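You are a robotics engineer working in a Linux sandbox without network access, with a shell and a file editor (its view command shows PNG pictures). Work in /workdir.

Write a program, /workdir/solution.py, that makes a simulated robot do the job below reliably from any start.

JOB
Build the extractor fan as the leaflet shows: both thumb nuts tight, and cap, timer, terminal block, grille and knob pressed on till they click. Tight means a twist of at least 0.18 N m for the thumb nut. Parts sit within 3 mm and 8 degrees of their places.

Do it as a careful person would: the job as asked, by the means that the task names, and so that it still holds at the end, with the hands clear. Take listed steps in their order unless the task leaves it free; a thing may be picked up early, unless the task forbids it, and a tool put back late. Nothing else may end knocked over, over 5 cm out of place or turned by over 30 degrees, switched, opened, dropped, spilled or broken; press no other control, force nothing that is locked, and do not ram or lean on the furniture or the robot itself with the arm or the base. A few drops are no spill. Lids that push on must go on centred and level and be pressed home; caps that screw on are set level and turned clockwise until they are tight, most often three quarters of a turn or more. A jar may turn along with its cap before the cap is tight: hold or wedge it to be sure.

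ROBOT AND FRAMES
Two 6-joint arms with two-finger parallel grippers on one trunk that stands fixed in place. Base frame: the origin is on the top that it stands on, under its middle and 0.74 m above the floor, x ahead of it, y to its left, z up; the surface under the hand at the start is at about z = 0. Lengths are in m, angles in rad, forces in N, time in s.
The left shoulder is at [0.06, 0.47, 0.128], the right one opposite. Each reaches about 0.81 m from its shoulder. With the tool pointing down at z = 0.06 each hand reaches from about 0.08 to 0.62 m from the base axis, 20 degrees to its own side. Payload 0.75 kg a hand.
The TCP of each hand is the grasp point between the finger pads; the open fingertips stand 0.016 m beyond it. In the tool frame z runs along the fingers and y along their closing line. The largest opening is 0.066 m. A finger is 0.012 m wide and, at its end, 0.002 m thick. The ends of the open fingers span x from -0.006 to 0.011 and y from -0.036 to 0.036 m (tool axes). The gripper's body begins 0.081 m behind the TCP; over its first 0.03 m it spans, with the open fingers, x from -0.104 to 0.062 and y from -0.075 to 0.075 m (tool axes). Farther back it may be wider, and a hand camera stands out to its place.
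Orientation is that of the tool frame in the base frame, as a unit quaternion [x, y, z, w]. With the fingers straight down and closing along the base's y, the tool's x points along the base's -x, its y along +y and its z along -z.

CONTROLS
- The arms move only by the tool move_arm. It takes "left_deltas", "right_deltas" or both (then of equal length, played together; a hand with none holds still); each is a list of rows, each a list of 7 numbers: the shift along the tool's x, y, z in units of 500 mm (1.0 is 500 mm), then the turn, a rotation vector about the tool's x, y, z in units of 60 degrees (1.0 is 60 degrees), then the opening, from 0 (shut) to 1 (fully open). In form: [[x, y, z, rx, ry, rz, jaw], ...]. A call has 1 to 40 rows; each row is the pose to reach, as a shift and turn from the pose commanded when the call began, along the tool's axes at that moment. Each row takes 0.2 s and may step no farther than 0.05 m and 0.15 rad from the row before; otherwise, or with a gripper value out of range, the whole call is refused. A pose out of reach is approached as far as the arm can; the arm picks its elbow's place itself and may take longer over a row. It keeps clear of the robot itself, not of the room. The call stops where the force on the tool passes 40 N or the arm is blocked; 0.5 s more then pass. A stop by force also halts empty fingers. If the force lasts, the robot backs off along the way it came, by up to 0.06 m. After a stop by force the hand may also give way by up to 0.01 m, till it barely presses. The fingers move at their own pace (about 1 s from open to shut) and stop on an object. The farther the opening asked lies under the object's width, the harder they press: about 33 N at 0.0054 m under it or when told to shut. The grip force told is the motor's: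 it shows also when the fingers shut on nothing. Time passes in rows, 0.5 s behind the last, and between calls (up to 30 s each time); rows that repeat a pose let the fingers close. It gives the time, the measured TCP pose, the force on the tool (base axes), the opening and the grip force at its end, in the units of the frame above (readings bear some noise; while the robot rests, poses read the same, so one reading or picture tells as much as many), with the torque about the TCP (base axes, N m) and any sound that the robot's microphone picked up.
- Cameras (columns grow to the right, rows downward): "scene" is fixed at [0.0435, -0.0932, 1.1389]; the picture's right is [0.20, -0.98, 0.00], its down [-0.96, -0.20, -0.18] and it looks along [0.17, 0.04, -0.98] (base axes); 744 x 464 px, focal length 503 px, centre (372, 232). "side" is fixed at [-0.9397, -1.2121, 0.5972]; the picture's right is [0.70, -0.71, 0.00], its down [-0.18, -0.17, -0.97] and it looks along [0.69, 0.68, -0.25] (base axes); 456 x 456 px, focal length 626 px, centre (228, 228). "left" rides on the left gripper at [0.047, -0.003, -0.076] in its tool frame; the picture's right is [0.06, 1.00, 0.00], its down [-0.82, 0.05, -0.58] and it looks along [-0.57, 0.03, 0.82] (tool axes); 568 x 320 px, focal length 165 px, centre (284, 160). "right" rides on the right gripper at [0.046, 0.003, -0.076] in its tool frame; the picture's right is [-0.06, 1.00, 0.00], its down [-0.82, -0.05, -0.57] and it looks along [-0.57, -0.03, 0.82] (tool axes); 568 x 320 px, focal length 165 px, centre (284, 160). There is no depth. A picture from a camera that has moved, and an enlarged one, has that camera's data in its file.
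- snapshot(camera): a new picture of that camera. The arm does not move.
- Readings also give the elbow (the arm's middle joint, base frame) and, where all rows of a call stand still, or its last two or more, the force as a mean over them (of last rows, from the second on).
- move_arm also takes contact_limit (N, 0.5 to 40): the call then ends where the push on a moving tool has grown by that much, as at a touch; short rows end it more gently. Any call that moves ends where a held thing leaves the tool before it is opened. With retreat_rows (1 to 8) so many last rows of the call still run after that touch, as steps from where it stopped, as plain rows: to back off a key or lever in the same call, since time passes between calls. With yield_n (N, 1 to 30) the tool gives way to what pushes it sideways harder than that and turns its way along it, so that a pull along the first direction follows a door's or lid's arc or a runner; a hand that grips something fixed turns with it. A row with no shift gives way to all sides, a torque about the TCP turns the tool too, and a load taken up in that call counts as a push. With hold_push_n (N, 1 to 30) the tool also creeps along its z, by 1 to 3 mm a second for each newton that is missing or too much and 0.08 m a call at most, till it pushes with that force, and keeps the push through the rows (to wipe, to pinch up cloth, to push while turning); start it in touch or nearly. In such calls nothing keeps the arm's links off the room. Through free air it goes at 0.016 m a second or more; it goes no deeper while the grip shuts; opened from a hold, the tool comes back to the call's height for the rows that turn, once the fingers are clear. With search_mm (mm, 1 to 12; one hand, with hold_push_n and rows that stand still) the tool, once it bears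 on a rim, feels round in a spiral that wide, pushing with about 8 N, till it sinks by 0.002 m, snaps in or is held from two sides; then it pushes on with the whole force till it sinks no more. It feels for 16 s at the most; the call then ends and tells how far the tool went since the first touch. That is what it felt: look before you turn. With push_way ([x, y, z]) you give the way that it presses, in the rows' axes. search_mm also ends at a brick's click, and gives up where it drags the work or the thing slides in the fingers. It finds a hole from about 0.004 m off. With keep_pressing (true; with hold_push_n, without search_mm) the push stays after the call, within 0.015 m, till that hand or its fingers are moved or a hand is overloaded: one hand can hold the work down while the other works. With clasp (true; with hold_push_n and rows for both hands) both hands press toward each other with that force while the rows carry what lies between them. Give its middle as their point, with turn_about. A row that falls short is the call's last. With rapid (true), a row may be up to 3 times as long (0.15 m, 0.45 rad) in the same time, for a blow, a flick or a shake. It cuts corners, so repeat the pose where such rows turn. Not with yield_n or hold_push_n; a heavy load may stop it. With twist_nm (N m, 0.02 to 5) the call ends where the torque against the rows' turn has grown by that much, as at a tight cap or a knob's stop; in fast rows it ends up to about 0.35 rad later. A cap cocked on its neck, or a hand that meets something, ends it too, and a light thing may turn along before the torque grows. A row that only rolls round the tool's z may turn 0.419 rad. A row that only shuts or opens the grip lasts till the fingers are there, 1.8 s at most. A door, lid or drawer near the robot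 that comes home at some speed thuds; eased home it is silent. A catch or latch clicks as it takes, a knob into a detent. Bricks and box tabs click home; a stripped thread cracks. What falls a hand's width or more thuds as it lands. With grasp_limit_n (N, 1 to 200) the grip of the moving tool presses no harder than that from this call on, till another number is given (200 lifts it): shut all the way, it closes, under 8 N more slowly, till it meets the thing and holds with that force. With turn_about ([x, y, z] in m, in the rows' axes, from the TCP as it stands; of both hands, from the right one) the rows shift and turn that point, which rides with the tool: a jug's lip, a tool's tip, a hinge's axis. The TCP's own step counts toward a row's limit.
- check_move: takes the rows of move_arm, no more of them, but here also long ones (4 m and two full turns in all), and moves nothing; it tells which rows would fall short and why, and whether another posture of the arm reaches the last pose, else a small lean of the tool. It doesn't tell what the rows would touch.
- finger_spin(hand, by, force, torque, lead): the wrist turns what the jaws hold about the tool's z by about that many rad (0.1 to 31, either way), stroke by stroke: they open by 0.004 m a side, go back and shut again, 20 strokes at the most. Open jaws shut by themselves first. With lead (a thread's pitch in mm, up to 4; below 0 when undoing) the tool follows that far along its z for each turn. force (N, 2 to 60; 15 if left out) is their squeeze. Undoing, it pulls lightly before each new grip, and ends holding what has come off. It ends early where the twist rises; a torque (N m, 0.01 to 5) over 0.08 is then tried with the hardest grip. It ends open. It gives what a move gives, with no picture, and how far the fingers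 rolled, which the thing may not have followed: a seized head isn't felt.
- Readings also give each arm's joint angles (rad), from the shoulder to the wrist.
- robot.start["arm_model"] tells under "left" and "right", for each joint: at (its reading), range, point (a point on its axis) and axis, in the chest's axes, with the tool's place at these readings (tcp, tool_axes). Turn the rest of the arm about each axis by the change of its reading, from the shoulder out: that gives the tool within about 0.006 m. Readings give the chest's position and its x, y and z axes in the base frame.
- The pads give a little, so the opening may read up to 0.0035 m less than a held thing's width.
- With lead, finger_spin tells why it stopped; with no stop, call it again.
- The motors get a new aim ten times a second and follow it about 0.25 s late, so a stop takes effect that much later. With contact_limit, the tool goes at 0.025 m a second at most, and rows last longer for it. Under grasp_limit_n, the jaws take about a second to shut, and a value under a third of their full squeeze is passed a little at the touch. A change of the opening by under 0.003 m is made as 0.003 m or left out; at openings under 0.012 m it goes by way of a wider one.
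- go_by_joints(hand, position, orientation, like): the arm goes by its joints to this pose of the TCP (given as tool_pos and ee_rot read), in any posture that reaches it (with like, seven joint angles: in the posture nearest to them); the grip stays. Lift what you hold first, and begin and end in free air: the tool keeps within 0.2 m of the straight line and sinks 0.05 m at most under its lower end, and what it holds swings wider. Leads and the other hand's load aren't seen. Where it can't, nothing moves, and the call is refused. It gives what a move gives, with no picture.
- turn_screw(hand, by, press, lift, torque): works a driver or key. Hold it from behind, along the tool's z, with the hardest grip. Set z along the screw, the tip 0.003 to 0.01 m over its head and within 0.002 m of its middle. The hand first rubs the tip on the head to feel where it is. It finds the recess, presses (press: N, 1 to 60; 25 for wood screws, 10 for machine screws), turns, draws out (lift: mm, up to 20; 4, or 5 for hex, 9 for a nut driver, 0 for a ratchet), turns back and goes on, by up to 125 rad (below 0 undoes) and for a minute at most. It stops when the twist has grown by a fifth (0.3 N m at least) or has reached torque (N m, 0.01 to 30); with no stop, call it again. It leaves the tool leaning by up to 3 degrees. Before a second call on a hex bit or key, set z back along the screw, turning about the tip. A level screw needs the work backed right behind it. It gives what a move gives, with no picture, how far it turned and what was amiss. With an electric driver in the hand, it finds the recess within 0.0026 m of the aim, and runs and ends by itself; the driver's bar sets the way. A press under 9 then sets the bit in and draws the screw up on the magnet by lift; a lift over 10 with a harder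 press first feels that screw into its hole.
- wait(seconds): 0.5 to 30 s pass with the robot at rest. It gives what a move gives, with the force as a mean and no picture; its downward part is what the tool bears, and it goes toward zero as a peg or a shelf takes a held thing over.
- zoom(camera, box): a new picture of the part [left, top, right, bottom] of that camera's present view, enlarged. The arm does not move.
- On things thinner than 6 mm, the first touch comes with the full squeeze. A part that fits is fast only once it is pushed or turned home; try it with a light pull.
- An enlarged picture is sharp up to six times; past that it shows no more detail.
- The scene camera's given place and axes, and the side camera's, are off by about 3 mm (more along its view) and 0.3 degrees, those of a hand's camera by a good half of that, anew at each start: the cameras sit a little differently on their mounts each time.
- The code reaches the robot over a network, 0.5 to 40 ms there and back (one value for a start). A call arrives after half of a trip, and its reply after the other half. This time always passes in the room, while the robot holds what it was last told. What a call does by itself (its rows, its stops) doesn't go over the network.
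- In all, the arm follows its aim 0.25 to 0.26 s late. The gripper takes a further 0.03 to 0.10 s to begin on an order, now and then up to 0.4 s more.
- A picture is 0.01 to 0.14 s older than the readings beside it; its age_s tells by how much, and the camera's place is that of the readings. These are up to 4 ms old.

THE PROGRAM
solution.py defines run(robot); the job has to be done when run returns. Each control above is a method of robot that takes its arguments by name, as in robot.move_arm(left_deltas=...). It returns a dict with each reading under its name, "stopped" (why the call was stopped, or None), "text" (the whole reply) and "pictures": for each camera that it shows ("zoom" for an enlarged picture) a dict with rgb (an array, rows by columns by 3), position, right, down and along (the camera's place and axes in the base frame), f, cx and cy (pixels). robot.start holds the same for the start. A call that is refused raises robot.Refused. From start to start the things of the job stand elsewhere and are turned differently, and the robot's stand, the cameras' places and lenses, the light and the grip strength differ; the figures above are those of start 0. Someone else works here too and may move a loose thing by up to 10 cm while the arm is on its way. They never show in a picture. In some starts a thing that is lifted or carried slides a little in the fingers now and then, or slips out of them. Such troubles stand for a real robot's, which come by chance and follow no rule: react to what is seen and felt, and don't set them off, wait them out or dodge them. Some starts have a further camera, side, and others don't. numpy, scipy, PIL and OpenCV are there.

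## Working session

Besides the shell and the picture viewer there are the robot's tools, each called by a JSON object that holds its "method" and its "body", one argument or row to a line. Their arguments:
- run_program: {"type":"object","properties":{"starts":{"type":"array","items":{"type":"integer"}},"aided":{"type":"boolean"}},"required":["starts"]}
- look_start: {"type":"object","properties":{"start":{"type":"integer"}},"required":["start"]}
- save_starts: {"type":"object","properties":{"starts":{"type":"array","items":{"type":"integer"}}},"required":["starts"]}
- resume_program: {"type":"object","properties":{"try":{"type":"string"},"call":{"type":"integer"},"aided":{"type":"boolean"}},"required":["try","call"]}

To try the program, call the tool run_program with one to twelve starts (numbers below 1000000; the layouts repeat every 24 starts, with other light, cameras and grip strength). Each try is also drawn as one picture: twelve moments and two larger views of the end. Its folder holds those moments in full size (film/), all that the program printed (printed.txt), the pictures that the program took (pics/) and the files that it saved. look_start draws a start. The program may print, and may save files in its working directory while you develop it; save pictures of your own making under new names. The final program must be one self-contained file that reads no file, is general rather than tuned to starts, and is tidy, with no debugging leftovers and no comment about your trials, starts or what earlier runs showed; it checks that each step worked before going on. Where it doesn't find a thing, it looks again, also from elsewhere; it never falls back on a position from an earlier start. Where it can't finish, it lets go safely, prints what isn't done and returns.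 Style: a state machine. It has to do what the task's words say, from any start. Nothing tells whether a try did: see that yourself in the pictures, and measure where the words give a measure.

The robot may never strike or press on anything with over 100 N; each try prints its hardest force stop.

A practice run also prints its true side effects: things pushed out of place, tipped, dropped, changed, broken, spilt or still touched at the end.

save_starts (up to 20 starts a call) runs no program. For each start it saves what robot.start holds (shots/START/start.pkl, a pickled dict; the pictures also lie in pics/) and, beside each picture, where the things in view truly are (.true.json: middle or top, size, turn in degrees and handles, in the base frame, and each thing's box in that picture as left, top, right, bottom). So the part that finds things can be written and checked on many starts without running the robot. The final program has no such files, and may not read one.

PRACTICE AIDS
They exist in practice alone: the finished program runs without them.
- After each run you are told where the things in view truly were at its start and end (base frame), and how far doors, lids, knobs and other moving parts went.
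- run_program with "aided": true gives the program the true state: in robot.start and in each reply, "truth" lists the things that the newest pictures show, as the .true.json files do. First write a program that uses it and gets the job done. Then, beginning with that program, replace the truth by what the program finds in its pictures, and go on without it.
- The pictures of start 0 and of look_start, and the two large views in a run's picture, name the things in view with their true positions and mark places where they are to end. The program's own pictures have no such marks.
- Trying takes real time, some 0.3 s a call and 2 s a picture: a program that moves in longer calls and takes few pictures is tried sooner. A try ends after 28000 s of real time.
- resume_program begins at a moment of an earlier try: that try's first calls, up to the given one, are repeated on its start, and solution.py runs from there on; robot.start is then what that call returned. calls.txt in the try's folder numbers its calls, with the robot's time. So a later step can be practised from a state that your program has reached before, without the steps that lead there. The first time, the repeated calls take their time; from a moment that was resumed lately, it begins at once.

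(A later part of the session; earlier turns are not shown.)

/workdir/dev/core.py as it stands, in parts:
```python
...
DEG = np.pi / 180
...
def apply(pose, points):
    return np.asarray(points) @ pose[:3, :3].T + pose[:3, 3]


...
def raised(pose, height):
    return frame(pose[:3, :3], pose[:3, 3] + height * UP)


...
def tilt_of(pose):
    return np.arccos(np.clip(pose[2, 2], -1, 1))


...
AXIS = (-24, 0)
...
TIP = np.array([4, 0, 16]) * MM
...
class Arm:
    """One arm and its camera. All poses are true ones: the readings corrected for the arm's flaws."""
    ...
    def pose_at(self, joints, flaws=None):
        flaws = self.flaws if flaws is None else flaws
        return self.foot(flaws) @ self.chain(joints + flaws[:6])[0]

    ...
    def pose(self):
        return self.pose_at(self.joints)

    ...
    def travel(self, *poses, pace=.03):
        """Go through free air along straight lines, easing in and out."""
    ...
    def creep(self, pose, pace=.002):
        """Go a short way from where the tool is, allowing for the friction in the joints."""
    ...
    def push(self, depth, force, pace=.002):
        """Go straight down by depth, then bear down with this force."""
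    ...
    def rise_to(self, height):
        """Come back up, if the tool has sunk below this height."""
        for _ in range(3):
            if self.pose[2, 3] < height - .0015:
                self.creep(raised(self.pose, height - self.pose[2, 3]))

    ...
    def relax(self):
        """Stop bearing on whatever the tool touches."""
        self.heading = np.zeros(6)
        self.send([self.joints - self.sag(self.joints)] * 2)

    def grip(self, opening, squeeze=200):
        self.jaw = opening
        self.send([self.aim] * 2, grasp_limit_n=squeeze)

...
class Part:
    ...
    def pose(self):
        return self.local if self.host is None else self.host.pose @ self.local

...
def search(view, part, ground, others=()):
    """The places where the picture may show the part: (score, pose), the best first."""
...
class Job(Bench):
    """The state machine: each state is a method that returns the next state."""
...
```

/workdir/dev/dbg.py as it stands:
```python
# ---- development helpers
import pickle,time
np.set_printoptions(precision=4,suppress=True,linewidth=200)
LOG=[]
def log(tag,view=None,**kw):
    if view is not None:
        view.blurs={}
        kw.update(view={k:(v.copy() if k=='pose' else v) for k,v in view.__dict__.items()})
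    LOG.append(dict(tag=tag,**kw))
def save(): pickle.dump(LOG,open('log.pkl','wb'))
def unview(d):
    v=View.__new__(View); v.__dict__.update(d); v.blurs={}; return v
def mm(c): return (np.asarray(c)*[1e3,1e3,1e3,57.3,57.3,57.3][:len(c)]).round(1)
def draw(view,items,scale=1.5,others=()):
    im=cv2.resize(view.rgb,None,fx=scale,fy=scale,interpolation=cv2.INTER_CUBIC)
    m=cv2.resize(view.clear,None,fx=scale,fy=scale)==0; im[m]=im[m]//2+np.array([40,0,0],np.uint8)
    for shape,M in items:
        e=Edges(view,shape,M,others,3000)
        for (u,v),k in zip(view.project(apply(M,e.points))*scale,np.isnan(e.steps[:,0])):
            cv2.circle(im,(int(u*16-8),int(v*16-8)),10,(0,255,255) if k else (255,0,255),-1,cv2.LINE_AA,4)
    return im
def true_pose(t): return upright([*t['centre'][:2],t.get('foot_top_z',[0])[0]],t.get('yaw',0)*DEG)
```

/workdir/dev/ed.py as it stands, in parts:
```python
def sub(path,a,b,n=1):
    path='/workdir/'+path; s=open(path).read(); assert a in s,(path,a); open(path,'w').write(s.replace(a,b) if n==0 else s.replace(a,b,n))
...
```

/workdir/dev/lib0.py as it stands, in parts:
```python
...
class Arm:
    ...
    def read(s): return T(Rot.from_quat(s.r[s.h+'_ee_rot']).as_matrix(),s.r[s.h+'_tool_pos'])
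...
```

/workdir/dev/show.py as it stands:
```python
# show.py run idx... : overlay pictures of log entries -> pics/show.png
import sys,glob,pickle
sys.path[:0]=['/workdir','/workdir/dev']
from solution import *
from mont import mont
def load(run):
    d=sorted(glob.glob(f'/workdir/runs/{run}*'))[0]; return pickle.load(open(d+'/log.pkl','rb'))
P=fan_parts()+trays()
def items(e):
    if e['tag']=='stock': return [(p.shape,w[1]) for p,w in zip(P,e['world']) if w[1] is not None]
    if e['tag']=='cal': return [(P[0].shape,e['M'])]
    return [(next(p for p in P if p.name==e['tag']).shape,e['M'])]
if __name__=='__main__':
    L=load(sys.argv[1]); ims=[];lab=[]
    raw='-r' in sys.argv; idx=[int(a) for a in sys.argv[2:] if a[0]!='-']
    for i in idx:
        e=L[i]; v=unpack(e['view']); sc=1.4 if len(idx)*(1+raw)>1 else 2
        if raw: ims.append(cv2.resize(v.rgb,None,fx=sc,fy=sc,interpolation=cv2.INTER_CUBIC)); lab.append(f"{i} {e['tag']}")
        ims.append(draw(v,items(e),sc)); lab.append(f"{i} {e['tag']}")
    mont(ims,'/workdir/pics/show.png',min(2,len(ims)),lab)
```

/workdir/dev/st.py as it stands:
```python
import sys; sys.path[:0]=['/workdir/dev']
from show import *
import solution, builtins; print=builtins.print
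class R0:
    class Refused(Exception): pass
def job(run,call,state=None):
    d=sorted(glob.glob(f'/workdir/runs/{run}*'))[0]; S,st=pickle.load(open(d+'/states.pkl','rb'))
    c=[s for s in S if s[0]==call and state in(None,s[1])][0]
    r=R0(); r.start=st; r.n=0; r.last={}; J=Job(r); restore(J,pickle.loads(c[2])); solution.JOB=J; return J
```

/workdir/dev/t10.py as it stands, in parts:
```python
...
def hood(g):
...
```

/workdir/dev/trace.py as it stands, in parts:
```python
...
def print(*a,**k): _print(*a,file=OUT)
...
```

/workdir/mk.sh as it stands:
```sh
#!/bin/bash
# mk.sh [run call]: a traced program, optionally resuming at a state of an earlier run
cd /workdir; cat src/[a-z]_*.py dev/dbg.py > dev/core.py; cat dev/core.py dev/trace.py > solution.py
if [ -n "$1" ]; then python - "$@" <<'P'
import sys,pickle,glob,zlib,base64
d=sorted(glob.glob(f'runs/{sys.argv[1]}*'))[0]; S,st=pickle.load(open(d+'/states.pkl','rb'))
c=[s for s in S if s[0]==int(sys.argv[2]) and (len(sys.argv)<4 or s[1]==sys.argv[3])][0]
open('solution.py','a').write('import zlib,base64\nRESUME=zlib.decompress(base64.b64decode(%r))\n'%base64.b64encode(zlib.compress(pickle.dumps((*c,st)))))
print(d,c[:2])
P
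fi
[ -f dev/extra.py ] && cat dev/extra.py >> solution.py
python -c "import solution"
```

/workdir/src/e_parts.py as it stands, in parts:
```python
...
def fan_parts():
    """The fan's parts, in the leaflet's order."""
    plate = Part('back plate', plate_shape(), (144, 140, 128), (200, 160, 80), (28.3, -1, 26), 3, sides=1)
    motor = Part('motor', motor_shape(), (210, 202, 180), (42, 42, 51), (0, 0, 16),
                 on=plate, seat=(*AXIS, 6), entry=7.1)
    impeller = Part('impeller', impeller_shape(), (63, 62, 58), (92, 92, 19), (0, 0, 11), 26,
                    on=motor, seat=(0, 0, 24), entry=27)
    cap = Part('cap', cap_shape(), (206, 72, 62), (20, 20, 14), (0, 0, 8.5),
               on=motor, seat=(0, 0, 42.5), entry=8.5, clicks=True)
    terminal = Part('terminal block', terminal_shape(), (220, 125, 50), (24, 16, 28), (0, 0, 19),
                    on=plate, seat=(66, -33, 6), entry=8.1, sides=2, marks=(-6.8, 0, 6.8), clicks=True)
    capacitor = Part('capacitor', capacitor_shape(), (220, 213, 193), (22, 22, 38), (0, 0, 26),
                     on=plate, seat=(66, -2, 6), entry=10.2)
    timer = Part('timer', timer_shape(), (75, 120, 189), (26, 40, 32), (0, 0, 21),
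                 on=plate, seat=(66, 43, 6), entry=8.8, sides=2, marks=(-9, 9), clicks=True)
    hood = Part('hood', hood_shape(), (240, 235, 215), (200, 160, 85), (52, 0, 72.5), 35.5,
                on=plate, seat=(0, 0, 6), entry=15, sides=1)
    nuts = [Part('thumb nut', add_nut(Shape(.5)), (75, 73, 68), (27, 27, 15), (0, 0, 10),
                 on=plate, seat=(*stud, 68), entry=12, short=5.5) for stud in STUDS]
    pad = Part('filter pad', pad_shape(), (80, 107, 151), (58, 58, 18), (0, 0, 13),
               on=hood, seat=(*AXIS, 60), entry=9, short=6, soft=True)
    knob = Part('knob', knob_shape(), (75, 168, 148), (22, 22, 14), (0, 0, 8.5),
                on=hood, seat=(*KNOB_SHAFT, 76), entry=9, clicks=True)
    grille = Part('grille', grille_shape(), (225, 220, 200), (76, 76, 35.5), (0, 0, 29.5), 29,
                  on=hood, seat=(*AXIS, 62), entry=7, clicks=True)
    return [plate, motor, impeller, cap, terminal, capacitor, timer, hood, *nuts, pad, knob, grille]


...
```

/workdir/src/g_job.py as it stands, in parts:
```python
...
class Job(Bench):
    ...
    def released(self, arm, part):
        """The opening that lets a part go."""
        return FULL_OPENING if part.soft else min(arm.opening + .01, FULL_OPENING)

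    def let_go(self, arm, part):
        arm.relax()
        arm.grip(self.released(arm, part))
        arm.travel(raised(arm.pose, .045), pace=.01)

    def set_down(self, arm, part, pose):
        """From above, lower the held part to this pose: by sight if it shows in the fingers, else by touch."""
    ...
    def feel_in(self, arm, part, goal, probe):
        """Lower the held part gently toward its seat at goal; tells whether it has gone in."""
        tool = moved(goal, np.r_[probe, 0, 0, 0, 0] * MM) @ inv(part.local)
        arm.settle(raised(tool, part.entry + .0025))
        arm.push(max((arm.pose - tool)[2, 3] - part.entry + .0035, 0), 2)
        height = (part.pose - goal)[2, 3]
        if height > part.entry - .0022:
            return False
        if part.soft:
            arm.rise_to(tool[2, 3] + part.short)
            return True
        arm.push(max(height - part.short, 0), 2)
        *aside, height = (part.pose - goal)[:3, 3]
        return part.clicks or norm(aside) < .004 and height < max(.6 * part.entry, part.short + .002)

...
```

```bash
cd /workdir; cat dev/trace.py; cat > dev/t59.py <<'E'
import sys; sys.path[:0]=['/workdir/dev']
from st import *
import re
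for d in sorted(glob.glob('runs/04[24]_*')+glob.glob('runs/03[79]_*')):
    try:
        S,st=pickle.load(open(d+'/states.pkl','rb')); M=pickle.load(open(d+'/moves.pkl','rb'))
    except Exception as e: continue
    T=open(d+'/trace.txt').read()
    m=re.search(r'\[(\d+)\] mount filter pad.*?\[(\d+)\] check filter pad',T,re.S)
    if not m: continue
    a,b=int(m[1]),int(m[2])
    J=job(d[5:],b,'check'); arm=J.arm; hood=J.hood
    ms=[x for x in M if a<=x['n']<b]
    out=[]
    for x in ms[-6:]:
        p=inv(hood.pose)@arm.pose_at(x['q1']); tip=apply(p,TIP)
        out.append(f"{x['by'][:5]}/{x['up'][:7]}:{tip[2]*1e3:.1f}")
    print(d[5:],arm.side,' '.join(out),f'{arm.opening:.4f}', np.round(apply(inv(hood.pose)@arm.pose_at(ms[-2]['q1']),TIP)[:2]*1e3-AXIS,1))
E
python dev/t59.py
```

```text
# ---- tracing, checkpoints
import traceback, io
RESUME=None
MAXCALLS,MAXTIME,T0=1700,4200,time.time()
class Proxy:
    def __init__(self,robot,n=0): self._r=robot; self.n=n; self.start=robot.start; self.Refused=robot.Refused; self.last=robot.start
    def __getattr__(self,k):
        f=getattr(self._r,k)
        def g(**kw):
            self.n+=1
            if self.n>MAXCALLS or time.time()-T0>MAXTIME: print('CAPPED'); raise SystemExit
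            r=f(**kw)
            if k not in('snapshot','zoom'):
                self.last=r
                extra=[l for l in r['text'].split('\n') if l and not l.startswith(('left_','right_','t:','chest','stops so far','left joints allow','right joints allow'))]
                if extra: print('    !',self.n,extra)
            return r
        return g
def wrap(cls,name):
    def deco(h):
        f=getattr(cls,name); setattr(cls,name,lambda *a,**k:h(f,*a,**k))
    return deco
_fit=fit; LAST=[]
def fit(views,shape,pose,*a,**k):
    r=_fit(views,shape,pose,*a,**k); LAST.append((views[0],r[0],r[1])); return r
def pack(view):
    d={k:v for k,v in view.__dict__.items() if k!='blurs'}; d['pose']=d['pose'].copy(); d['clear']=cv2.imencode('.png',d['clear'])[1] if d['clear'].ndim==2 and d['clear'].shape[1]>1 else d['clear']; d['rgb']=None if d['rgb'] is None else cv2.imencode('.jpg',d['rgb'],[1,97])[1]; return d
def unpack(d):
    v=unview(dict(d)); v.rgb=cv2.imdecode(d['rgb'],1); v.clear=cv2.imdecode(d['clear'],0); return v
def world(J): return [(p.name,p.pose.copy() if p.known else None,'arm' if isinstance(p.host,Arm) else p.host and p.host.name) for p in J.parts+J.trays]
@wrap(Bench,'measure')
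def _(f,J,arm,part,doubt,view=None):
    p0=part; part=J.face_of(part); before=part.pose.copy(); LAST.clear()
    try: f(J,arm,p0,doubt,view)
    finally:
        print('    see',len(LOG),part.name,' '.join('%.2f'%l[2] for l in LAST),mm(between(before,part.pose)))
        LOG.append(dict(tag=part.name,view=pack(LAST[0][0]),M=part.pose.copy(),before=before,world=world(J),doubt=doubt,i=J.parts.index(part)))
@wrap(Bench,'measure_load')
def _(f,J,arm,part):
    before=part.pose.copy(); LAST.clear()
    try: f(J,arm,part)
    finally:
        c=between(before,part.pose); T=arm.pose[:3,:3].T; pads=apply(arm.pose,PADS)
        print('    load',len(LOG),part.name,'%.2f (%.2f)'%(LAST[-1][2],max(l[2] for l in LAST[:-1])),mm(np.r_[T@(apply(part.pose@inv(before),pads)-pads),T@c[3:]]))
        LOG.append(dict(tag=part.name,view=pack(LAST[0][0]),M=part.pose.copy(),before=before,world=world(J),load=arm.pose,i=J.parts.index(part)))
@wrap(Bench,'identify')
def _(f,J,views,part,guesses=()):
    before=part.pose.copy(); w=world(J); r=f(J,views,part,guesses); fits=r[0]
    print('    rec',len(LOG),part.name,len(views),[('%.2f'%s,'c%.2f'%colour_match(views[-1],part,p),p[2,:3].round(1).tolist()) for s,p in fits],mm(apply(fits[0][1],part.size*UP/2)-part.middle) if fits else '')
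    LOG.append(dict(tag=part.name,view=pack(views[-1]),M=fits[0][1] if fits else before,before=before,world=w,rec=J.floor_of(part),i=J.parts.index(part)))
    return r
@wrap(Bench,'find')
def _(f,J,view,part):
    r=f(J,view,part)
    if hasattr(view,'tool'):
        print('    find',len(LOG),part.name,r and mm(part.middle)); LOG.append(dict(tag='stock',view=pack(view),world=world(J)))
    return r
MOVES=[]
@wrap(Arm,'send')
def _(f,A,aims,**k):
    d=dict(side=A.side,n=A.robot.n,aim0=A.aim.copy(),q0=A.joints.copy(),aims=np.array(aims),by=sys._getframe(2).f_code.co_name,up=sys._getframe(3).f_code.co_name,held=JOB.todo and JOB.part.host is A and JOB.part.name)
    try: f(A,aims,**k)
    finally: d.update(q1=A.joints.copy(),F=A.reply[A.side+'_contact_force'],T=A.reply[A.side+'_torque']); MOVES.append(d)
@wrap(Arm,'creep')
def _(f,A,pose,*a):
    f(A,pose,*a); MOVES[-1].update(goal=A.joints_for(pose),err=between(pose,A.pose)); CREEPS.append('%.1f'%(norm(between(pose,A.pose)[:2])/MM))
CREEPS=[]
@wrap(Bench,'take_stock')
def _(f,J,view):
    w=world(J); d=pack(view); f(J,view); w2=world(J)
    print('    stock',len(LOG),[(n,None if b is None else mm(b[:2,3]).round().tolist()) for (n,a,_),(_,b,_) in zip(w,w2) if b is None or a is not None and np.abs(a-b).max()>1e-6]); LOG.append(dict(tag='stock',view=d,world=w2,was=w))
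@wrap(Arm,'calibrate')
def _(f,A,s,*a):
    r=f(A,s,*a); LOG.append(dict(tag='cal',view=pack(LAST[-1][0]),M=LAST[-1][1],score=LAST[-1][2],sight=s[-1],side=A.side))
    if len(s)>=7: print('    cal',r[1].round(1),mm(between(a[0],r[0])))
    return r
def rel(A):
    p=JOB.part
    if p.host is A and p.on and JOB.spot is None: return mm(np.r_[(p.pose[:3,3]-apply(p.on.pose,p.seat))])
    return ''
@wrap(Arm,'settle')
def _(f,A,pose,*a):
    CREEPS.clear(); r=f(A,pose,*a); print('    settle',' '.join(CREEPS),mm(between(pose,A.pose))); return r
@wrap(Arm,'push')
def _(f,A,d,F):
    p=A.pose; f(A,d,F); print('    push %.1f %g'%(d/MM,F),mm(between(p,A.pose)),rel(A),A.reply[A.side+'_contact_force'])
@wrap(Arm,'twist')
def _(f,A,a):
    r=f(A,a); OUT.write(' %.2f'%r); return r
@wrap(Arm,'regain_aim')
def _(f,A):
    f(A); print('    regain',((A.joints-A.aim-A.sag(A.joints))*1e3).round(1))
@wrap(Arm,'grip')
def _(f,A,o,*a):
    f(A,o,*a)
    if o==0: print('    grip',A.opening,A.reply[A.side+'_finger_force'])
def snapshot(J):
    idx=lambda x:None if x is None else x.side if isinstance(x,Arm) else J.parts.index(x)
    return dict(arms=[{k:getattr(a,k) for k in('flaws','jaw','aim','heading','astray','mount','reply','told','joints','opening','sounds','shunned','barred')}|{'reply':{k:v for k,v in a.reply.items() if k not in('pictures','truth')},'wide':pack(a.wide)|{'rgb':None}} for a in J.arms],
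      parts=[(idx(p.host),p.local,p.ruled_out,p.fast,p.upset) for p in J.parts+J.trays],todo=[idx(p) for p in J.todo],cal=[a.side for a in J.calibrated],arm=J.arm.side,eye=J.eye.side,scene=pack(J.scene)|{'rgb':None},
      rest={k:v for k,v in J.__dict__.items() if isinstance(v,(int,float,bool,str,np.ndarray,type(None)))})
def restore(J,S):
    get=lambda x:None if x is None else getattr(J,x) if isinstance(x,str) else J.parts[x]
    for a,d in zip(J.arms,S['arms']): a.__dict__.update(d); a.wide=unview(d['wide'])
    for p,(h,l,r,*x) in zip(J.parts+J.trays,S['parts']): p.host,p.local,p.ruled_out,p.fast,p.upset=get(h),l,r,bool(x and x[0]),bool(x[1:] and x[1])
    J.todo=[get(i) for i in S['todo']]; J.calibrated=[get(s) for s in S['cal']]; J.arm=get(S['arm']); J.eye=get(S.get('eye',S['arm'])); J.scene=unview(S['scene']); J.__dict__.update(S['rest'])
    for n in J.nuts:
        if n not in J.todo: J.merge_into_hood(n)
    if J.held_width is None: J.held_width=J.arm.opening
STATES=[]
def _state(name):
    @wrap(Job,name)
    def _(f,J):
        print('[%d] %s %s t=%d'%(J.robot.n,name,J.todo[0].name if J.todo else '',J.robot.last.get('t',0))); STATES.append((J.robot.n,name,pickle.dumps(snapshot(J))))
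        return f(J)
for _n in 'survey learn_left learn_right place_plate inspect find_top plan pick relay mount steady tighten press check recover finish sweep give_up'.split():
    if hasattr(Job,_n): _state(_n)
def run(robot):
    global JOB
    try:
        if RESUME:
            n,name,S,start=pickle.loads(RESUME); px=Proxy(robot,n); px.start=start; JOB=Job(px); restore(JOB,pickle.loads(S)); JOB.run(getattr(JOB,name))
        else:
            JOB=Job(Proxy(robot)); JOB.run(JOB.survey)
    except SystemExit: pass
    except Exception: traceback.print_exc(file=sys.stdout)
    finally:
        save(); pickle.dump(MOVES,open('moves.pkl','wb')); st=dict(JOB.robot.start); st['pictures']={k:{**v,'rgb':v['rgb']*0} for k,v in st['pictures'].items()}; pickle.dump((STATES,st),open('states.pkl','wb'))
        import builtins; open('trace.txt','w').write(OUT.getvalue()); builtins.print('\n'.join(l for l in OUT.getvalue().split('\n') if not l.startswith((' ','[')) and 'in place' not in l)[-700:],'left:',[p.name for p in JOB.todo])
import sys
OUT=io.StringIO()
_print=print
def print(*a,**k): _print(*a,file=OUT)
traceback.print_exc=lambda file=None:OUT.write(traceback.format_exc()+'CRASH\n')
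037_start48 left creep/_:77.7 push/_:70.7 creep/_:72.2 relax/let_go:72.5 grip/_:73.5 trave/let_go:117.7 0.0660 [ 3.5 -2.8]
037_start49 left creep/_:83.8 push/_:74.8 creep/_:76.9 relax/let_go:77.0 grip/_:76.9 trave/let_go:120.1 0.0660 [ 0.  -0.1]
037_start50 left creep/_:78.7 push/_:69.8 creep/_:72.2 relax/let_go:72.4 grip/_:72.5 trave/let_go:115.2 0.0655 [-0.8 -0.1]
037_start52 left creep/_:79.1 creep/_:77.2 push/_:70.8 relax/let_go:70.9 grip/_:70.9 trave/let_go:115.3 0.0659 [ 1.1 -1.8]
037_start53 left creep/_:79.3 creep/_:76.0 push/_:71.1 relax/let_go:71.0 grip/_:71.0 trave/let_go:113.8 0.0660 [-0.6  1.7]
037_start54 left creep/_:78.5 creep/_:78.3 push/_:72.9 relax/let_go:72.8 grip/_:72.9 trave/let_go:116.8 0.0660 [-0.4  0.6]
037_start55 left creep/_:76.8 creep/_:77.6 push/_:72.1 relax/let_go:72.0 grip/_:72.0 trave/let_go:116.0 0.0657 [ 2.  -3.1]
037_start57 left creep/_:75.9 creep/_:75.8 push/_:71.2 relax/let_go:71.1 grip/_:71.1 trave/let_go:114.1 0.0659 [-0.2 -1. ]
037_start58 left creep/_:79.3 push/_:72.3 creep/_:75.0 relax/let_go:73.5 grip/_:73.4 trave/let_go:116.8 0.0661 [-0.2  1.7]
037_start59 left creep/_:81.1 creep/_:75.8 push/_:70.3 relax/let_go:70.3 grip/_:70.3 trave/let_go:114.1 0.0659 [ 1.6 -1.4]
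037_start60 left creep/_:78.0 push/_:70.6 creep/_:74.0 relax/let_go:74.1 grip/_:74.1 trave/let_go:117.7 0.0659 [-1.7  0.3]
039_start62 left creep/_:80.0 push/_:72.4 creep/_:73.3 relax/let_go:73.5 grip/_:73.6 trave/let_go:117.1 0.0657 [ 0.5 -1.1]
039_start63 left creep/_:76.5 creep/_:80.0 push/_:73.1 relax/let_go:73.1 grip/_:73.0 trave/let_go:117.1 0.0659 [ 1.3 -0. ]
039_start65 left creep/_:82.5 creep/_:77.5 push/_:73.3 relax/let_go:73.2 grip/_:73.2 trave/let_go:116.8 0.0659 [-1.5  2.7]
039_start66 left creep/_:83.5 creep/_:79.1 push/_:72.2 relax/let_go:72.2 grip/_:72.4 trave/let_go:116.1 0.0655 [0.1 0. ]
039_start67 left creep/_:78.0 creep/_:77.1 push/_:71.9 relax/let_go:72.1 grip/_:71.9 trave/let_go:116.1 0.0661 [-0.9  0.8]
039_start72 left creep/_:78.6 creep/_:80.9 push/_:73.0 relax/let_go:74.0 grip/_:74.1 trave/let_go:119.7 0.0659 [-0.6 -1.5]
039_start73 left creep/_:79.9 push/_:71.9 creep/_:73.5 relax/let_go:73.7 grip/_:73.8 trave/let_go:118.2 0.0659 [ 1.3 -3.7]
039_start74 left creep/_:73.8 creep/_:73.9 push/_:68.1 relax/let_go:68.8 grip/_:70.1 trave/let_go:114.4 0.0657 [ 0.7 -1.3]
039_start75 left creep/_:74.4 creep/_:75.5 push/_:69.8 relax/let_go:69.9 grip/_:69.9 trave/let_go:113.2 0.0659 [-0.9 -1. ]
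039_start76 left push/_:69.1 creep/_:70.5 creep/_:72.3 relax/let_go:72.4 grip/_:72.5 trave/let_go:116.6 0.0659 [ 0.8 -4.4]
039_start85 left creep/_:77.4 creep/_:76.9 push/_:71.2 relax/let_go:71.1 grip/_:71.1 trave/let_go:115.1 0.0660 [-0.6 -1.9]
042_start77 left creep/_:76.5 creep/_:73.9 push/_:69.6 relax/let_go:69.6 grip/_:69.7 trave/let_go:115.0 0.0658 [ 2.9 -3.4]
042_start78 left push/_:68.7 creep/_:70.5 creep/_:72.1 relax/let_go:72.2 grip/_:72.0 trave/let_go:115.3 0.0655 [1.2 0.3]
042_start80 left creep/_:78.6 creep/_:77.7 push/_:72.9 relax/let_go:72.7 grip/_:72.7 trave/let_go:118.7 0.0655 [-0.3  1.1]
042_start81 left creep/_:75.5 creep/_:74.5 push/_:70.8 relax/let_go:70.7 grip/_:70.7 trave/let_go:115.6 0.0660 [-0.8  0.1]
042_start82 left creep/_:78.5 creep/_:77.9 push/_:71.0 relax/let_go:71.4 grip/_:71.8 trave/let_go:114.1 0.0656 [-1.6  1.2]
042_start83 left creep/_:78.6 push/_:73.3 creep/_:75.1 relax/let_go:75.2 grip/_:75.3 trave/let_go:121.2 0.0656 [ 2.8 -3.2]
042_start84 left creep/_:79.3 push/_:70.7 creep/_:73.1 relax/let_go:73.0 grip/_:73.2 trave/let_go:117.2 0.0660 [-1.3 -0. ]
042_start86 left creep/_:77.6 creep/_:78.1 push/_:73.1 relax/let_go:73.0 grip/_:73.0 trave/let_go:115.1 0.0659 [ 0.7 -3.1]
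042_start87 left push/_:72.1 creep/_:71.9 creep/_:73.6 relax/let_go:73.9 grip/_:73.9 trave/let_go:118.5 0.0660 [ 1.4 -0.2]
042_start88 left creep/_:74.1 creep/_:73.8 push/_:70.4 relax/let_go:70.6 grip/_:70.8 trave/let_go:115.3 0.0660 [-1.  -1.3]
042_start89 left creep/_:81.6 creep/_:76.6 push/_:70.8 relax/let_go:70.9 grip/_:70.7 trave/let_go:114.2 0.0660 [ 1.  -1.3]
044_start100 left push/_:68.0 creep/_:67.8 creep/_:69.7 relax/let_go:69.7 grip/_:69.7 trave/let_go:112.8 0.0656 [ 1.7 -0.7]
044_start101 left push/_:68.1 creep/_:68.5 creep/_:68.9 relax/let_go:69.0 grip/_:69.0 trave/let_go:111.3 0.0654 [ 1.5 -5.9]
044_start102 left creep/_:83.0 creep/_:77.1 push/_:73.0 relax/let_go:72.8 grip/_:72.8 trave/let_go:116.6 0.0657 [ 1.2 -2.7]
044_start103 left creep/_:78.5 creep/_:73.6 push/_:68.0 relax/let_go:68.2 grip/_:68.9 trave/let_go:112.5 0.0660 [ 2.3 -1. ]
044_start104 left creep/_:75.0 creep/_:74.4 push/_:69.4 relax/let_go:69.3 grip/_:69.6 trave/let_go:115.1 0.0660 [-1.  -4.2]
044_start105 left creep/_:75.0 creep/_:74.9 push/_:68.0 relax/let_go:67.3 grip/_:67.2 trave/let_go:101.8 0.0542 [ 0.6 -1.8]
044_start90 left creep/_:76.0 creep/_:75.5 push/_:70.9 relax/let_go:70.9 grip/_:71.1 trave/let_go:115.9 0.0655 [-1.5  0.1]
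044_start91 left creep/_:75.7 push/_:69.1 creep/_:69.6 relax/let_go:68.2 grip/_:69.8 trave/let_go:113.5 0.0660 [ 1.5 -2.7]
044_start96 left creep/_:75.9 creep/_:74.8 push/_:69.3 relax/let_go:69.3 grip/_:70.3 trave/let_go:114.3 0.0661 [-4.9 -2.9]
044_start97 left creep/_:74.5 creep/_:75.4 push/_:68.8 relax/let_go:68.2 grip/_:68.7 trave/let_go:114.9 0.0657 [0.8 1.1]
044_start98 left creep/_:75.4 creep/_:75.7 push/_:69.7 relax/let_go:69.7 grip/_:69.7 trave/let_go:113.2 0.0660 [-0.4  2.5]
044_start99 left creep/_:74.2 creep/_:74.2 push/_:69.9 relax/let_go:69.9 grip/_:69.8 trave/let_go:112.8 0.0660 [ 0.3 -1.3]
```

```bash
cd /workdir; cat > dev/t60.py <<'E'
import sys; sys.path[:0]=['/workdir/dev']
from st import *
import re
for d in sorted(glob.glob('runs/04[24]_*')):
    try: S,st=pickle.load(open(d+'/states.pkl','rb'))
    except Exception as e: continue
    T=open(d+'/trace.txt').read()
    m=re.search(r'\[(\d+)\] pick filter pad[^\[]*(?:\[[^\]]*\][^\[]*)*?\[(\d+)\] mount filter pad.*?\[(\d+)\] check filter pad',T,re.S)
    m=re.search(r'\[(\d+)\] mount filter pad.*?\[(\d+)\] check filter pad',T,re.S)
    if not m: continue
    a,b=int(m[1]),int(m[2])
    J=job(d[5:],a,'mount'); p=J.part
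    print(d[5:],'grip tip',np.round(apply(J.grip,TIP)*1e3,1),'held',np.round(apply(inv(p.local),TIP)*1e3,1),'from z',np.round(J.taken_from[2,3]*1e3,1), 'tilt',round(tilt_of(p.pose)/DEG,1), [l.split('[')[1] for l in m[0].split('\n') if 'load' in l])
E
python dev/t60.py
```

```text
042_start77 grip tip [-0.   0.5  7. ] held [0.  2.7 5.4] from z 0.6 tilt 0.5 ['-0.2  0.1  0.9  0.   0.   1.1]', ' 0.5 -0.6 -1.3 -0.   0.2  0. ]']
042_start78 grip tip [-0.1  0.5  7. ] held [ 0.2 -0.8  5.7] from z -0.2 tilt 0.6 [' 1.1 -0.5 -0.7  0.  -0.  -0.4]', '-0.6  0.5  1.  -0.   0.1  2.9]']
042_start80 grip tip [-0.1  0.5  7. ] held [ 0.3 -1.2  7. ] from z -0.7 tilt 0.4 [' 0.2  0.2  0.3 -0.   0.1 -0.4]', ' 0.6 -0.1 -0.6 -0.   0.1  0.4]']
042_start81 grip tip [-0.1  0.5  7. ] held [ 0.5 -1.6  4.8] from z -0.4 tilt 0.5 [' 0.2  0.1 -0.4 -0.   0.1  0.8]', ' 0.2 -0.3  0.2  0.1  0.2  0.9]']
042_start82 grip tip [-0.1  0.5  7. ] held [ 0.8 -3.1  7. ] from z -0.1 tilt 0.7 [' 1.  -0.1 -1.1  0.   0.  -1.6]', '-0.6  0.1  0.5 -0.   0.2 -0.2]']
042_start83 grip tip [-0.1  0.5  7. ] held [-0.6  1.   8.4] from z -0.1 tilt 0.5 ['-0.1 -0.1  0.5 -0.  -0.1  3.9]', ' 0.3 -0.  -0.   0.1  0.1  3.4]']
042_start84 grip tip [-0.   0.5  7. ] held [ 0.2 -1.9  8.1] from z -0.1 tilt 0.1 [' 0.6 -0.1 -1.2  0.   0.1 -0.9]', ' 0.5  0.3  0.2 -0.1  0.1 -0.5]']
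042_start86 grip tip [-0.1  0.5  7. ] held [-0.1  3.1  7.5] from z -0.0 tilt 0.5 ['-0.3  0.  -0.2 -0.  -0.  -0.6]', ' 0.9 -0.1 -0.3 -0.   0.1 -0.2]']
042_start87 grip tip [-0.1  0.5  7. ] held [-0.2 -1.   8. ] from z -0.8 tilt 0.1 [' 0.3 -0.1  0.1 -0.   0.1 -0. ]', '-0.1 -0.2 -0.3  0.   0.2  0.4]']
042_start88 grip tip [-0.1  0.5  7. ] held [0.  0.1 4.7] from z -0.3 tilt 0.8 ['-0.  -0.  -0.3 -0.   0.2  0.3]', ' 0.8 -0.1 -0.3  0.   0.1  0.5]']
042_start89 grip tip [0.  0.5 7. ] held [0.1 1.8 6.3] from z 0.2 tilt 0.4 [' 0.3  0.2 -0.4 -0.   0.1 -0.8]', ' 0.9 -0.1 -0.5  0.  -0.  -1.1]']
044_start100 grip tip [-0.1  0.5  7. ] held [0.1 0.9 4. ] from z -0.8 tilt 0.4 [' 0.7 -0.1 -0.1 -0.1  0.1 -0.7]', ' 0.1 -0.1 -0.1  0.   0.1 -0.1]']
044_start101 grip tip [0.  0.5 7. ] held [0.  4.7 4.4] from z 0.6 tilt 0.6 ['-0.7  0.   0.2  0.1 -0.  -0.4]', ' 0.8 -0.3 -0.5  0.   0.3 -1.5]']
044_start102 grip tip [-0.1  0.5  7. ] held [-0.6  3.2  7.5] from z -0.7 tilt 0.7 ['-0.2  0.4  0.7  0.1  0.   0.8]', ' 0.6 -0.4 -1.   0.   0.4  0.2]']
044_start103 grip tip [-0.1  0.5  7. ] held [-1.6  4.6  5.3] from z 0.3 tilt 1.0 [' 0.4  0.8 -0.5 -0.   0.   3. ]', ' 2.9 -0.3 -2.5  0.  -0.1  0.7]']
044_start104 grip tip [-0.2  0.5  7. ] held [-0.9  1.5  3.5] from z -1.1 tilt 0.5 ['-0.7 -0.2  0.3 -0.1 -0.1 -0.4]', ' 0.2  0.1  0.6  0.  -0.   0.9]']
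044_start105 grip tip [-0.1  0.5  7. ] held [-0.2  1.2  3.9] from z -0.5 tilt 0.4 [' 0.6 -0.2 -0.4 -0.   0.2 -0.9]', ' 0.  -0.  -0.1 -0.   0.3 -0.4]']
044_start90 grip tip [-0.1  0.5  7. ] held [ 0.3 -0.1  7. ] from z -0.5 tilt 0.3 [' 1.7 -0.4 -1.4  0.1 -0.1  0.5]', ' 0.4 -0.5 -0.6  0.1  0.   0.2]']
044_start91 grip tip [-0.1  0.5  7. ] held [-0.9  2.8  5.3] from z 0.2 tilt 0.9 [' 0.1  0.1  0.3  0.  -0.   1. ]', ' 1.1 -0.5 -0.8 -0.   0.1  1. ]']
044_start96 grip tip [-0.1  0.5  7. ] held [0.4 0.4 5.4] from z 0.2 tilt 0.5 [' 1.7 -0.7 -1.4  0.  -2.5 -0. ]', ' 0.5  0.1 -0.2  0.1  0.  -1.1]']
044_start97 grip tip [-0.1  0.5  7. ] held [ 0.7 -2.1  3.8] from z -1.0 tilt 0.5 ['-0.1  0.  -0.2 -0.   0.1 -0.1]', ' 0.2  0.2  0.3 -0.   0.1  0.6]']
044_start98 grip tip [0.  0.5 7. ] held [-0.5 -1.9  4.6] from z -0.0 tilt 0.9 [' 0.2 -0.1 -0.2 -0.1  0.1 -1.2]', ' 0.6  0.3 -0.3 -0.   0.1 -0.1]']
044_start99 grip tip [-0.1  0.5  7. ] held [-0.5  0.7  5.8] from z -0.2 tilt 0.4 [' 1.6 -0.8 -1.4  0.  -0.1 -3. ]', '-0.5  0.3  1.   0.  -0.  -1.2]', '-0.1 -0.2 -1.4  0.1 -0.1  0.9]']
```

```bash
cd /workdir; cat > dev/t61.py <<'E'
import sys; sys.path[:0]=['/workdir/dev']
from st import *
import re,collections
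R=collections.defaultdict(list); L=collections.defaultdict(list)
for d in sorted(glob.glob('runs/04[24]_*')):
    try: S,st=pickle.load(open(d+'/states.pkl','rb')); M=pickle.load(open(d+'/moves.pkl','rb'))
    except Exception as e: continue
    J=job(d[5:],S[-1][0],S[-1][1])
    t={int(l.split()[0]):float(l.split()[1]) for l in open(d+'/calls.txt') if l[0].isdigit()}
    for i,x in enumerate(M):
        arm=getattr(J,x['side'])
        part=[s for s in S if s[0]<=x['n']][-1]
        if x['by']=='grip' and x['up']=='take_up':
            nm=M[i+1]['held']
            R[d[5:8],nm].append((arm.pose_at(x['q1'])-arm.pose_at(x['q0']))[2,3]*1e3)
        if x['by']=='grip' and x['up']=='let_go':
            dt=t[x['n']+1]-t[x['n']]
            if dt>3: print(d,x['n'],part[1],round(dt,1))
for k,v in R.items(): print(k,np.round([np.mean(v),np.min(v),np.max(v)],1))
E
python dev/t61.py | head -70
```

```text
(no output)
```

```bash
cd /workdir; python - <<'E'
import pickle,collections
M=pickle.load(open('runs/044_start105/moves.pkl','rb'))
print(collections.Counter((x['by'],x['up']) for x in M))
E
sed -i "s/if x\['by'\]=='grip' and x\['up'\]=='take_up':/if x['by']=='grip' and M[i+1]['up']=='take_up':/; s/if x\['by'\]=='grip' and x\['up'\]=='let_go':/if x['by']=='grip' and M[i+1]['up']=='let_go':/" dev/t61.py; python dev/t61.py | head -70
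```

```text
Counter({('creep', '_'): 228, ('travel', 'fly'): 185, ('twist', '_'): 75, ('grip', '_'): 74, ('travel', 'settle'): 52, ('push', '_'): 40, ('relax', 'let_go'): 36, ('travel', 'let_go'): 36, ('travel', 'take_up'): 21, ('travel', 'mount'): 18, ('travel', 'calibrate'): 16, ('travel', 'tighten'): 16, ('travel', 'set_down'): 6, ('travel', 'place_plate'): 2, ('relax', 'put_back'): 1})
runs/044_start105 877 mount 5.7
('042', 'back plate') [-0.3 -1.4  0.3]
('042', 'motor') [-0.5 -1.7  0.4]
('042', 'impeller') [-0.3 -1.2  0.4]
('042', 'cap') [-0.4 -1.2  0.2]
('042', 'terminal block') [-0.3 -1.6  0.3]
('042', 'capacitor') [-0.5 -1.2  0.1]
('042', 'timer') [-0.4 -1.5  0.3]
('042', 'hood') [-0.5 -2.4  0.1]
('042', 'thumb nut') [-0.3 -2.   1.5]
('042', 'filter pad') [-0.8 -3.4  1.2]
('042', 'knob') [-0.6 -1.4  0.2]
('042', 'grille') [-0.4 -0.9  0.8]
('044', 'back plate') [-0.5 -2.3  0. ]
('044', 'motor') [-0.3 -1.1  0.2]
('044', 'impeller') [-0.2 -1.1  0.5]
('044', 'cap') [-0.3 -1.4  0.6]
('044', 'terminal block') [-0.5 -1.7  0.3]
('044', 'capacitor') [-0.4 -1.1 -0.1]
('044', 'timer') [-0.2 -0.9  0.5]
('044', 'hood') [-0.6 -1.6  0.8]
('044', 'thumb nut') [-0.4 -1.6  0.4]
('044', 'filter pad') [-1.  -2.7  0.3]
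('044', 'knob') [-0.2 -1.1  0.7]
('044', 'grille') [-0.4 -1.   0.3]
```

```bash
cd /workdir; cat dev/ed.py; python - <<'E'
import sys; sys.path[:0]=['dev']
from ed import sub
sub('src/g_job.py','''        arm.relax()
        arm.grip(self.released(arm, part))
        arm.travel(raised(arm.pose, .045), pace=.01)

    def set_down''','''        """Open the fingers and draw them up; not while they are wedged in something, which they would lift."""
        arm.relax()
        held, opening = arm.opening, self.released(arm, part)
        for _ in range(4):
            arm.grip(opening)
            if arm.opening > opening - .004:
                break
            arm.grip(held)
            arm.creep(raised(arm.pose, .003))
        arm.travel(raised(arm.pose, .045), pace=.01)

    def set_down''')
sub('src/g_job.py','''            arm.rise_to(tool[2, 3] + part.short)
''','''            arm.rise_to(goal[2, 3] + part.entry + TIP[2] + .0045)       # the fingertips open above the rim
''')
sub('src/e_parts.py','(58, 58, 18), (0, 0, 13),','(58, 58, 18), (0, 0, 14.5),')
E
grep -n "rise_to" src/*.py; ./mk.sh 044_start105 855 plan
```

```text
def sub(path,a,b,n=1):
    path='/workdir/'+path; s=open(path).read(); assert a in s,(path,a); open(path,'w').write(s.replace(a,b) if n==0 else s.replace(a,b,n))
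def cut(path,a,b,new):
    "replace from the start of a up to the start of b"
    path='/workdir/'+path; s=open(path).read(); i=s.index(a); j=s.index(b,i+1); open(path,'w').write(s[:i]+new+s[j:])
src/d_arm.py:249:    def rise_to(self, height):
src/g_job.py:323:            arm.rise_to(goal[2, 3] + part.entry + TIP[2] + .0045)       # the fingertips open above the rim
runs/044_start105 (855, 'plan')
```

```bash
cd /workdir; ls dev/extra.py 2>/dev/null; ./mk.sh 044_start105 865 mount
```

```text
runs/044_start105 (865, 'mount')
```

{"method": "resume_program", "body": {
  "try": "044_start105",
  "call": 865,
  "aided": true
}}

```text
start 105: the program ran to its end; ended at 1585 s after 93 calls; force stops 0; side effects: none; picture: runs/045_start105/film.png
truly, at the start (base frame, m): fan back plate middle [0.383, 0.076, 0.04], turned 10.0 degrees; fan motor middle [0.42, 0.28, 0.03], turned -90.0 degrees; impeller middle [0.403, 0.413, 0.014], turned -90.0 degrees; capacitor middle [0.174, 0.319, 0.019], turned 111.0 degrees; fan hood middle [0.401, -0.186, 0.047], turned -95.0 degrees; filter pad middle [0.254, -0.238, 0.013], turned -95.0 degrees; spinner cap middle [0.435, 0.332, 0.011], turned 126.0 degrees; timer module middle [0.325, 0.322, 0.017], turned -62.0 degrees; terminal block middle [0.279, 0.329, 0.012], turned 56.0 degrees; thumb nut middle [0.269, -0.089, 0.012], turned -95.0 degrees; thumb nut middle [0.191, -0.164, 0.008], turned 121.0 degrees; round grille middle [0.279, 0.421, 0.022], turned -90.0 degrees; timer knob middle [0.195, 0.402, 0.007], turned -105.0 degrees; purple face cloth middle [0.347, -0.433, 0.018], its own corners [[0.353, -0.424, 0.003], [0.462, -0.379, 0.003], [0.301, -0.505, 0.003], [0.203, -0.389,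 0.004]], 34% lying open; bathroom cleaner spray middle [0.437, -0.722, 0.25], turned -8.0 degrees; sanitiser spray middle [0.308, -0.731, 0.25], turned -5.0 degrees
truly, at the end (base frame, m): fan back plate middle [0.267, 0.092, 0.04], turned 179.0 degrees; fan motor middle [0.291, 0.092, 0.031], turned -124.0 degrees; impeller middle [0.291, 0.092, 0.039], turned -134.0 degrees; capacitor middle [0.202, 0.095, 0.024], turned 111.0 degrees; fan hood middle [0.267, 0.092, 0.047], turned 179.0 degrees; filter pad middle [0.291, 0.092, 0.075], turned -35.0 degrees; spinner cap middle [0.291, 0.092, 0.055], turned 83.0 degrees; timer module middle [0.201, 0.05, 0.021], turned 179.0 degrees; terminal block middle [0.202, 0.126, 0.019], turned 179.0 degrees; thumb nut middle [0.186, 0.155, 0.074], turned 123.0 degrees; thumb nut middle [0.348, 0.029, 0.074], turned 112.0 degrees; round grille middle [0.291, 0.091, 0.085], turned -135.0 degrees; timer knob middle [0.214, 0.056, 0.089], turned -163.0 degrees; purple face cloth middle [0.347, -0.433, 0.018], its own corners [[0.353, -0.424, 0.003], [0.462, -0.379, 0.003], [0.301, -0.505, 0.003], [0.203, -0.389, 0.004]], 34% lying open; green parts tray middle [0.345, 0.355, 0.006], turned -90.0 degrees; sanitiser spray middle [0.308, -0.731, 0.25], turned -5.0 degrees
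 left: []
```

```bash
cd /workdir; sed -n '/mount filter pad/,/survey knob/p' runs/045_start105/trace.txt | cut -c1-150; cat > dev/extra.py <<'E'
Arm.rise_to=lambda self,h: self.push(.0015,1)
_done=Job.done
def _d(J):
    _done(J); return J.finish
Job.done=_d
_g=Arm.grip
def _gg(A,o,*a):
    _g(A,o,*a); print('    jaw',o,A.opening,round(A.pose[2,3]*1e3,1))
Arm.grip=_gg
E
./mk.sh 044_start105 865 mount
```

```text
[865] mount filter pad t=1473
    load 0 filter pad 0.71 (0.86) [ 0.4 -0.1 -0.5 -0.   0.2 -0.8]
    see 1 hood 0.70 [-0.3 -0.4  0.8  0.   0.1  0.3]
    see 2 hood 0.69 [ 0.   0.1  0.  -0.   0.   0.1]
    load 3 filter pad 0.84 (0.85) [ 0.4 -0.1 -0.3 -0.   0.2 -0.1]
    settle 1.4 0.4 [-0.3  0.2 -0.9 -0.2  0.   0.2]
    push 5.1 2 [ 0.2  0.6 -5.3  0.2 -0.1  0. ] [-0.2  0.8  5.4] [-0.1, -0.1, 5.2]
[879] check filter pad t=1490
    see 4 hood 0.72 [-0.1  0.   0.   0.   0.   0. ]
    see 5 filter pad 0.96 [-0.1  1.   1.2 -0.3  0.  -0. ]
filter pad: in place
[881] survey knob t=1490
runs/044_start105 (865, 'mount')
```

{"method": "resume_program", "body": {
  "try": "044_start105",
  "call": 865,
  "aided": true
}}

```text
start 105: the program ran to its end; ended at 1698 s after 174 calls; force stops 0; side effects: none; picture: runs/046_start105/film.png
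truly, at the start (base frame, m): fan back plate middle [0.383, 0.076, 0.04], turned 10.0 degrees; fan motor middle [0.42, 0.28, 0.03], turned -90.0 degrees; impeller middle [0.403, 0.413, 0.014], turned -90.0 degrees; capacitor middle [0.174, 0.319, 0.019], turned 111.0 degrees; fan hood middle [0.401, -0.186, 0.047], turned -95.0 degrees; filter pad middle [0.254, -0.238, 0.013], turned -95.0 degrees; spinner cap middle [0.435, 0.332, 0.011], turned 126.0 degrees; timer module middle [0.325, 0.322, 0.017], turned -62.0 degrees; terminal block middle [0.279, 0.329, 0.012], turned 56.0 degrees; thumb nut middle [0.269, -0.089, 0.012], turned -95.0 degrees; thumb nut middle [0.191, -0.164, 0.008], turned 121.0 degrees; round grille middle [0.279, 0.421, 0.022], turned -90.0 degrees; timer knob middle [0.195, 0.402, 0.007], turned -105.0 degrees; purple face cloth middle [0.347, -0.433, 0.018], its own corners [[0.353, -0.424, 0.003], [0.462, -0.379, 0.003], [0.301, -0.505, 0.003], [0.203, -0.389, 0.004]], 34% lying open; bathroom cleaner spray middle [0.437, -0.722, 0.25], turned -8.0 degrees; sanitiser spray middle [0.308, -0.731, 0.25], turned -5.0 degrees
truly, at the end (base frame, m): fan back plate middle [0.267, 0.092, 0.04], turned 179.0 degrees; impeller middle [0.291, 0.093, 0.039], turned -134.0 degrees; fan hood middle [0.267, 0.092, 0.047], turned 179.0 degrees; filter pad middle [0.29, 0.092, 0.075], turned -54.0 degrees; thumb nut middle [0.186, 0.155, 0.074], turned 123.0 degrees; thumb nut middle [0.348, 0.029, 0.074], turned 112.0 degrees; round grille middle [0.279, 0.421, 0.022], turned -90.0 degrees; timer knob middle [0.195, 0.402, 0.007], turned -105.0 degrees; purple face cloth middle [0.347, -0.433, 0.018], its own corners [[0.353, -0.424, 0.003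], [0.462, -0.379, 0.003], [0.301, -0.505, 0.003], [0.203, -0.389, 0.004]], 34% lying open; green parts tray middle [0.345, 0.355, 0.006], turned -90.0 degrees; sanitiser spray middle [0.308, -0.731, 0.25], turned -5.0 degrees; bathroom cleaner spray middle [0.437, -0.722, 0.25], turned -8.0 degrees; bathroom cleaner trigger middle [0.404, -0.717, 0.342], turned to -0.0 degrees (shut 0.0, open 20.0); sanitiser trigger middle [0.274, -0.728, 0.342], turned to -0.0 degrees (shut 0.0, open 20.0); glass cleaner spray middle [0.178, -0.74, 0.25], turned -6.0 degrees; blue parts tray middle [0.351, -0.181, 0.006], turned -95.0 degrees
truly, parts that move: bathroom cleaner trigger turns from 0 (shut) to 20 (open) degrees: -0 at the start, -0 to -0 on the way, -0 at the end; sanitiser trigger turns from 0 (shut) to 20 (open) degrees: -0 at the start, -0 to -0 on the way, -0 at the end
filter pad: stopped in row 1 (left hand): the held thing left the tool; the commanded pose is now the measured one
filter pad: it is not where it was seen
filter pad: it has slid in the fingers
filter pad: stopped in row 2 (left hand): the held thing left the tool; the commanded pose is now the measured one
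 left: ['knob', 'grille']
```

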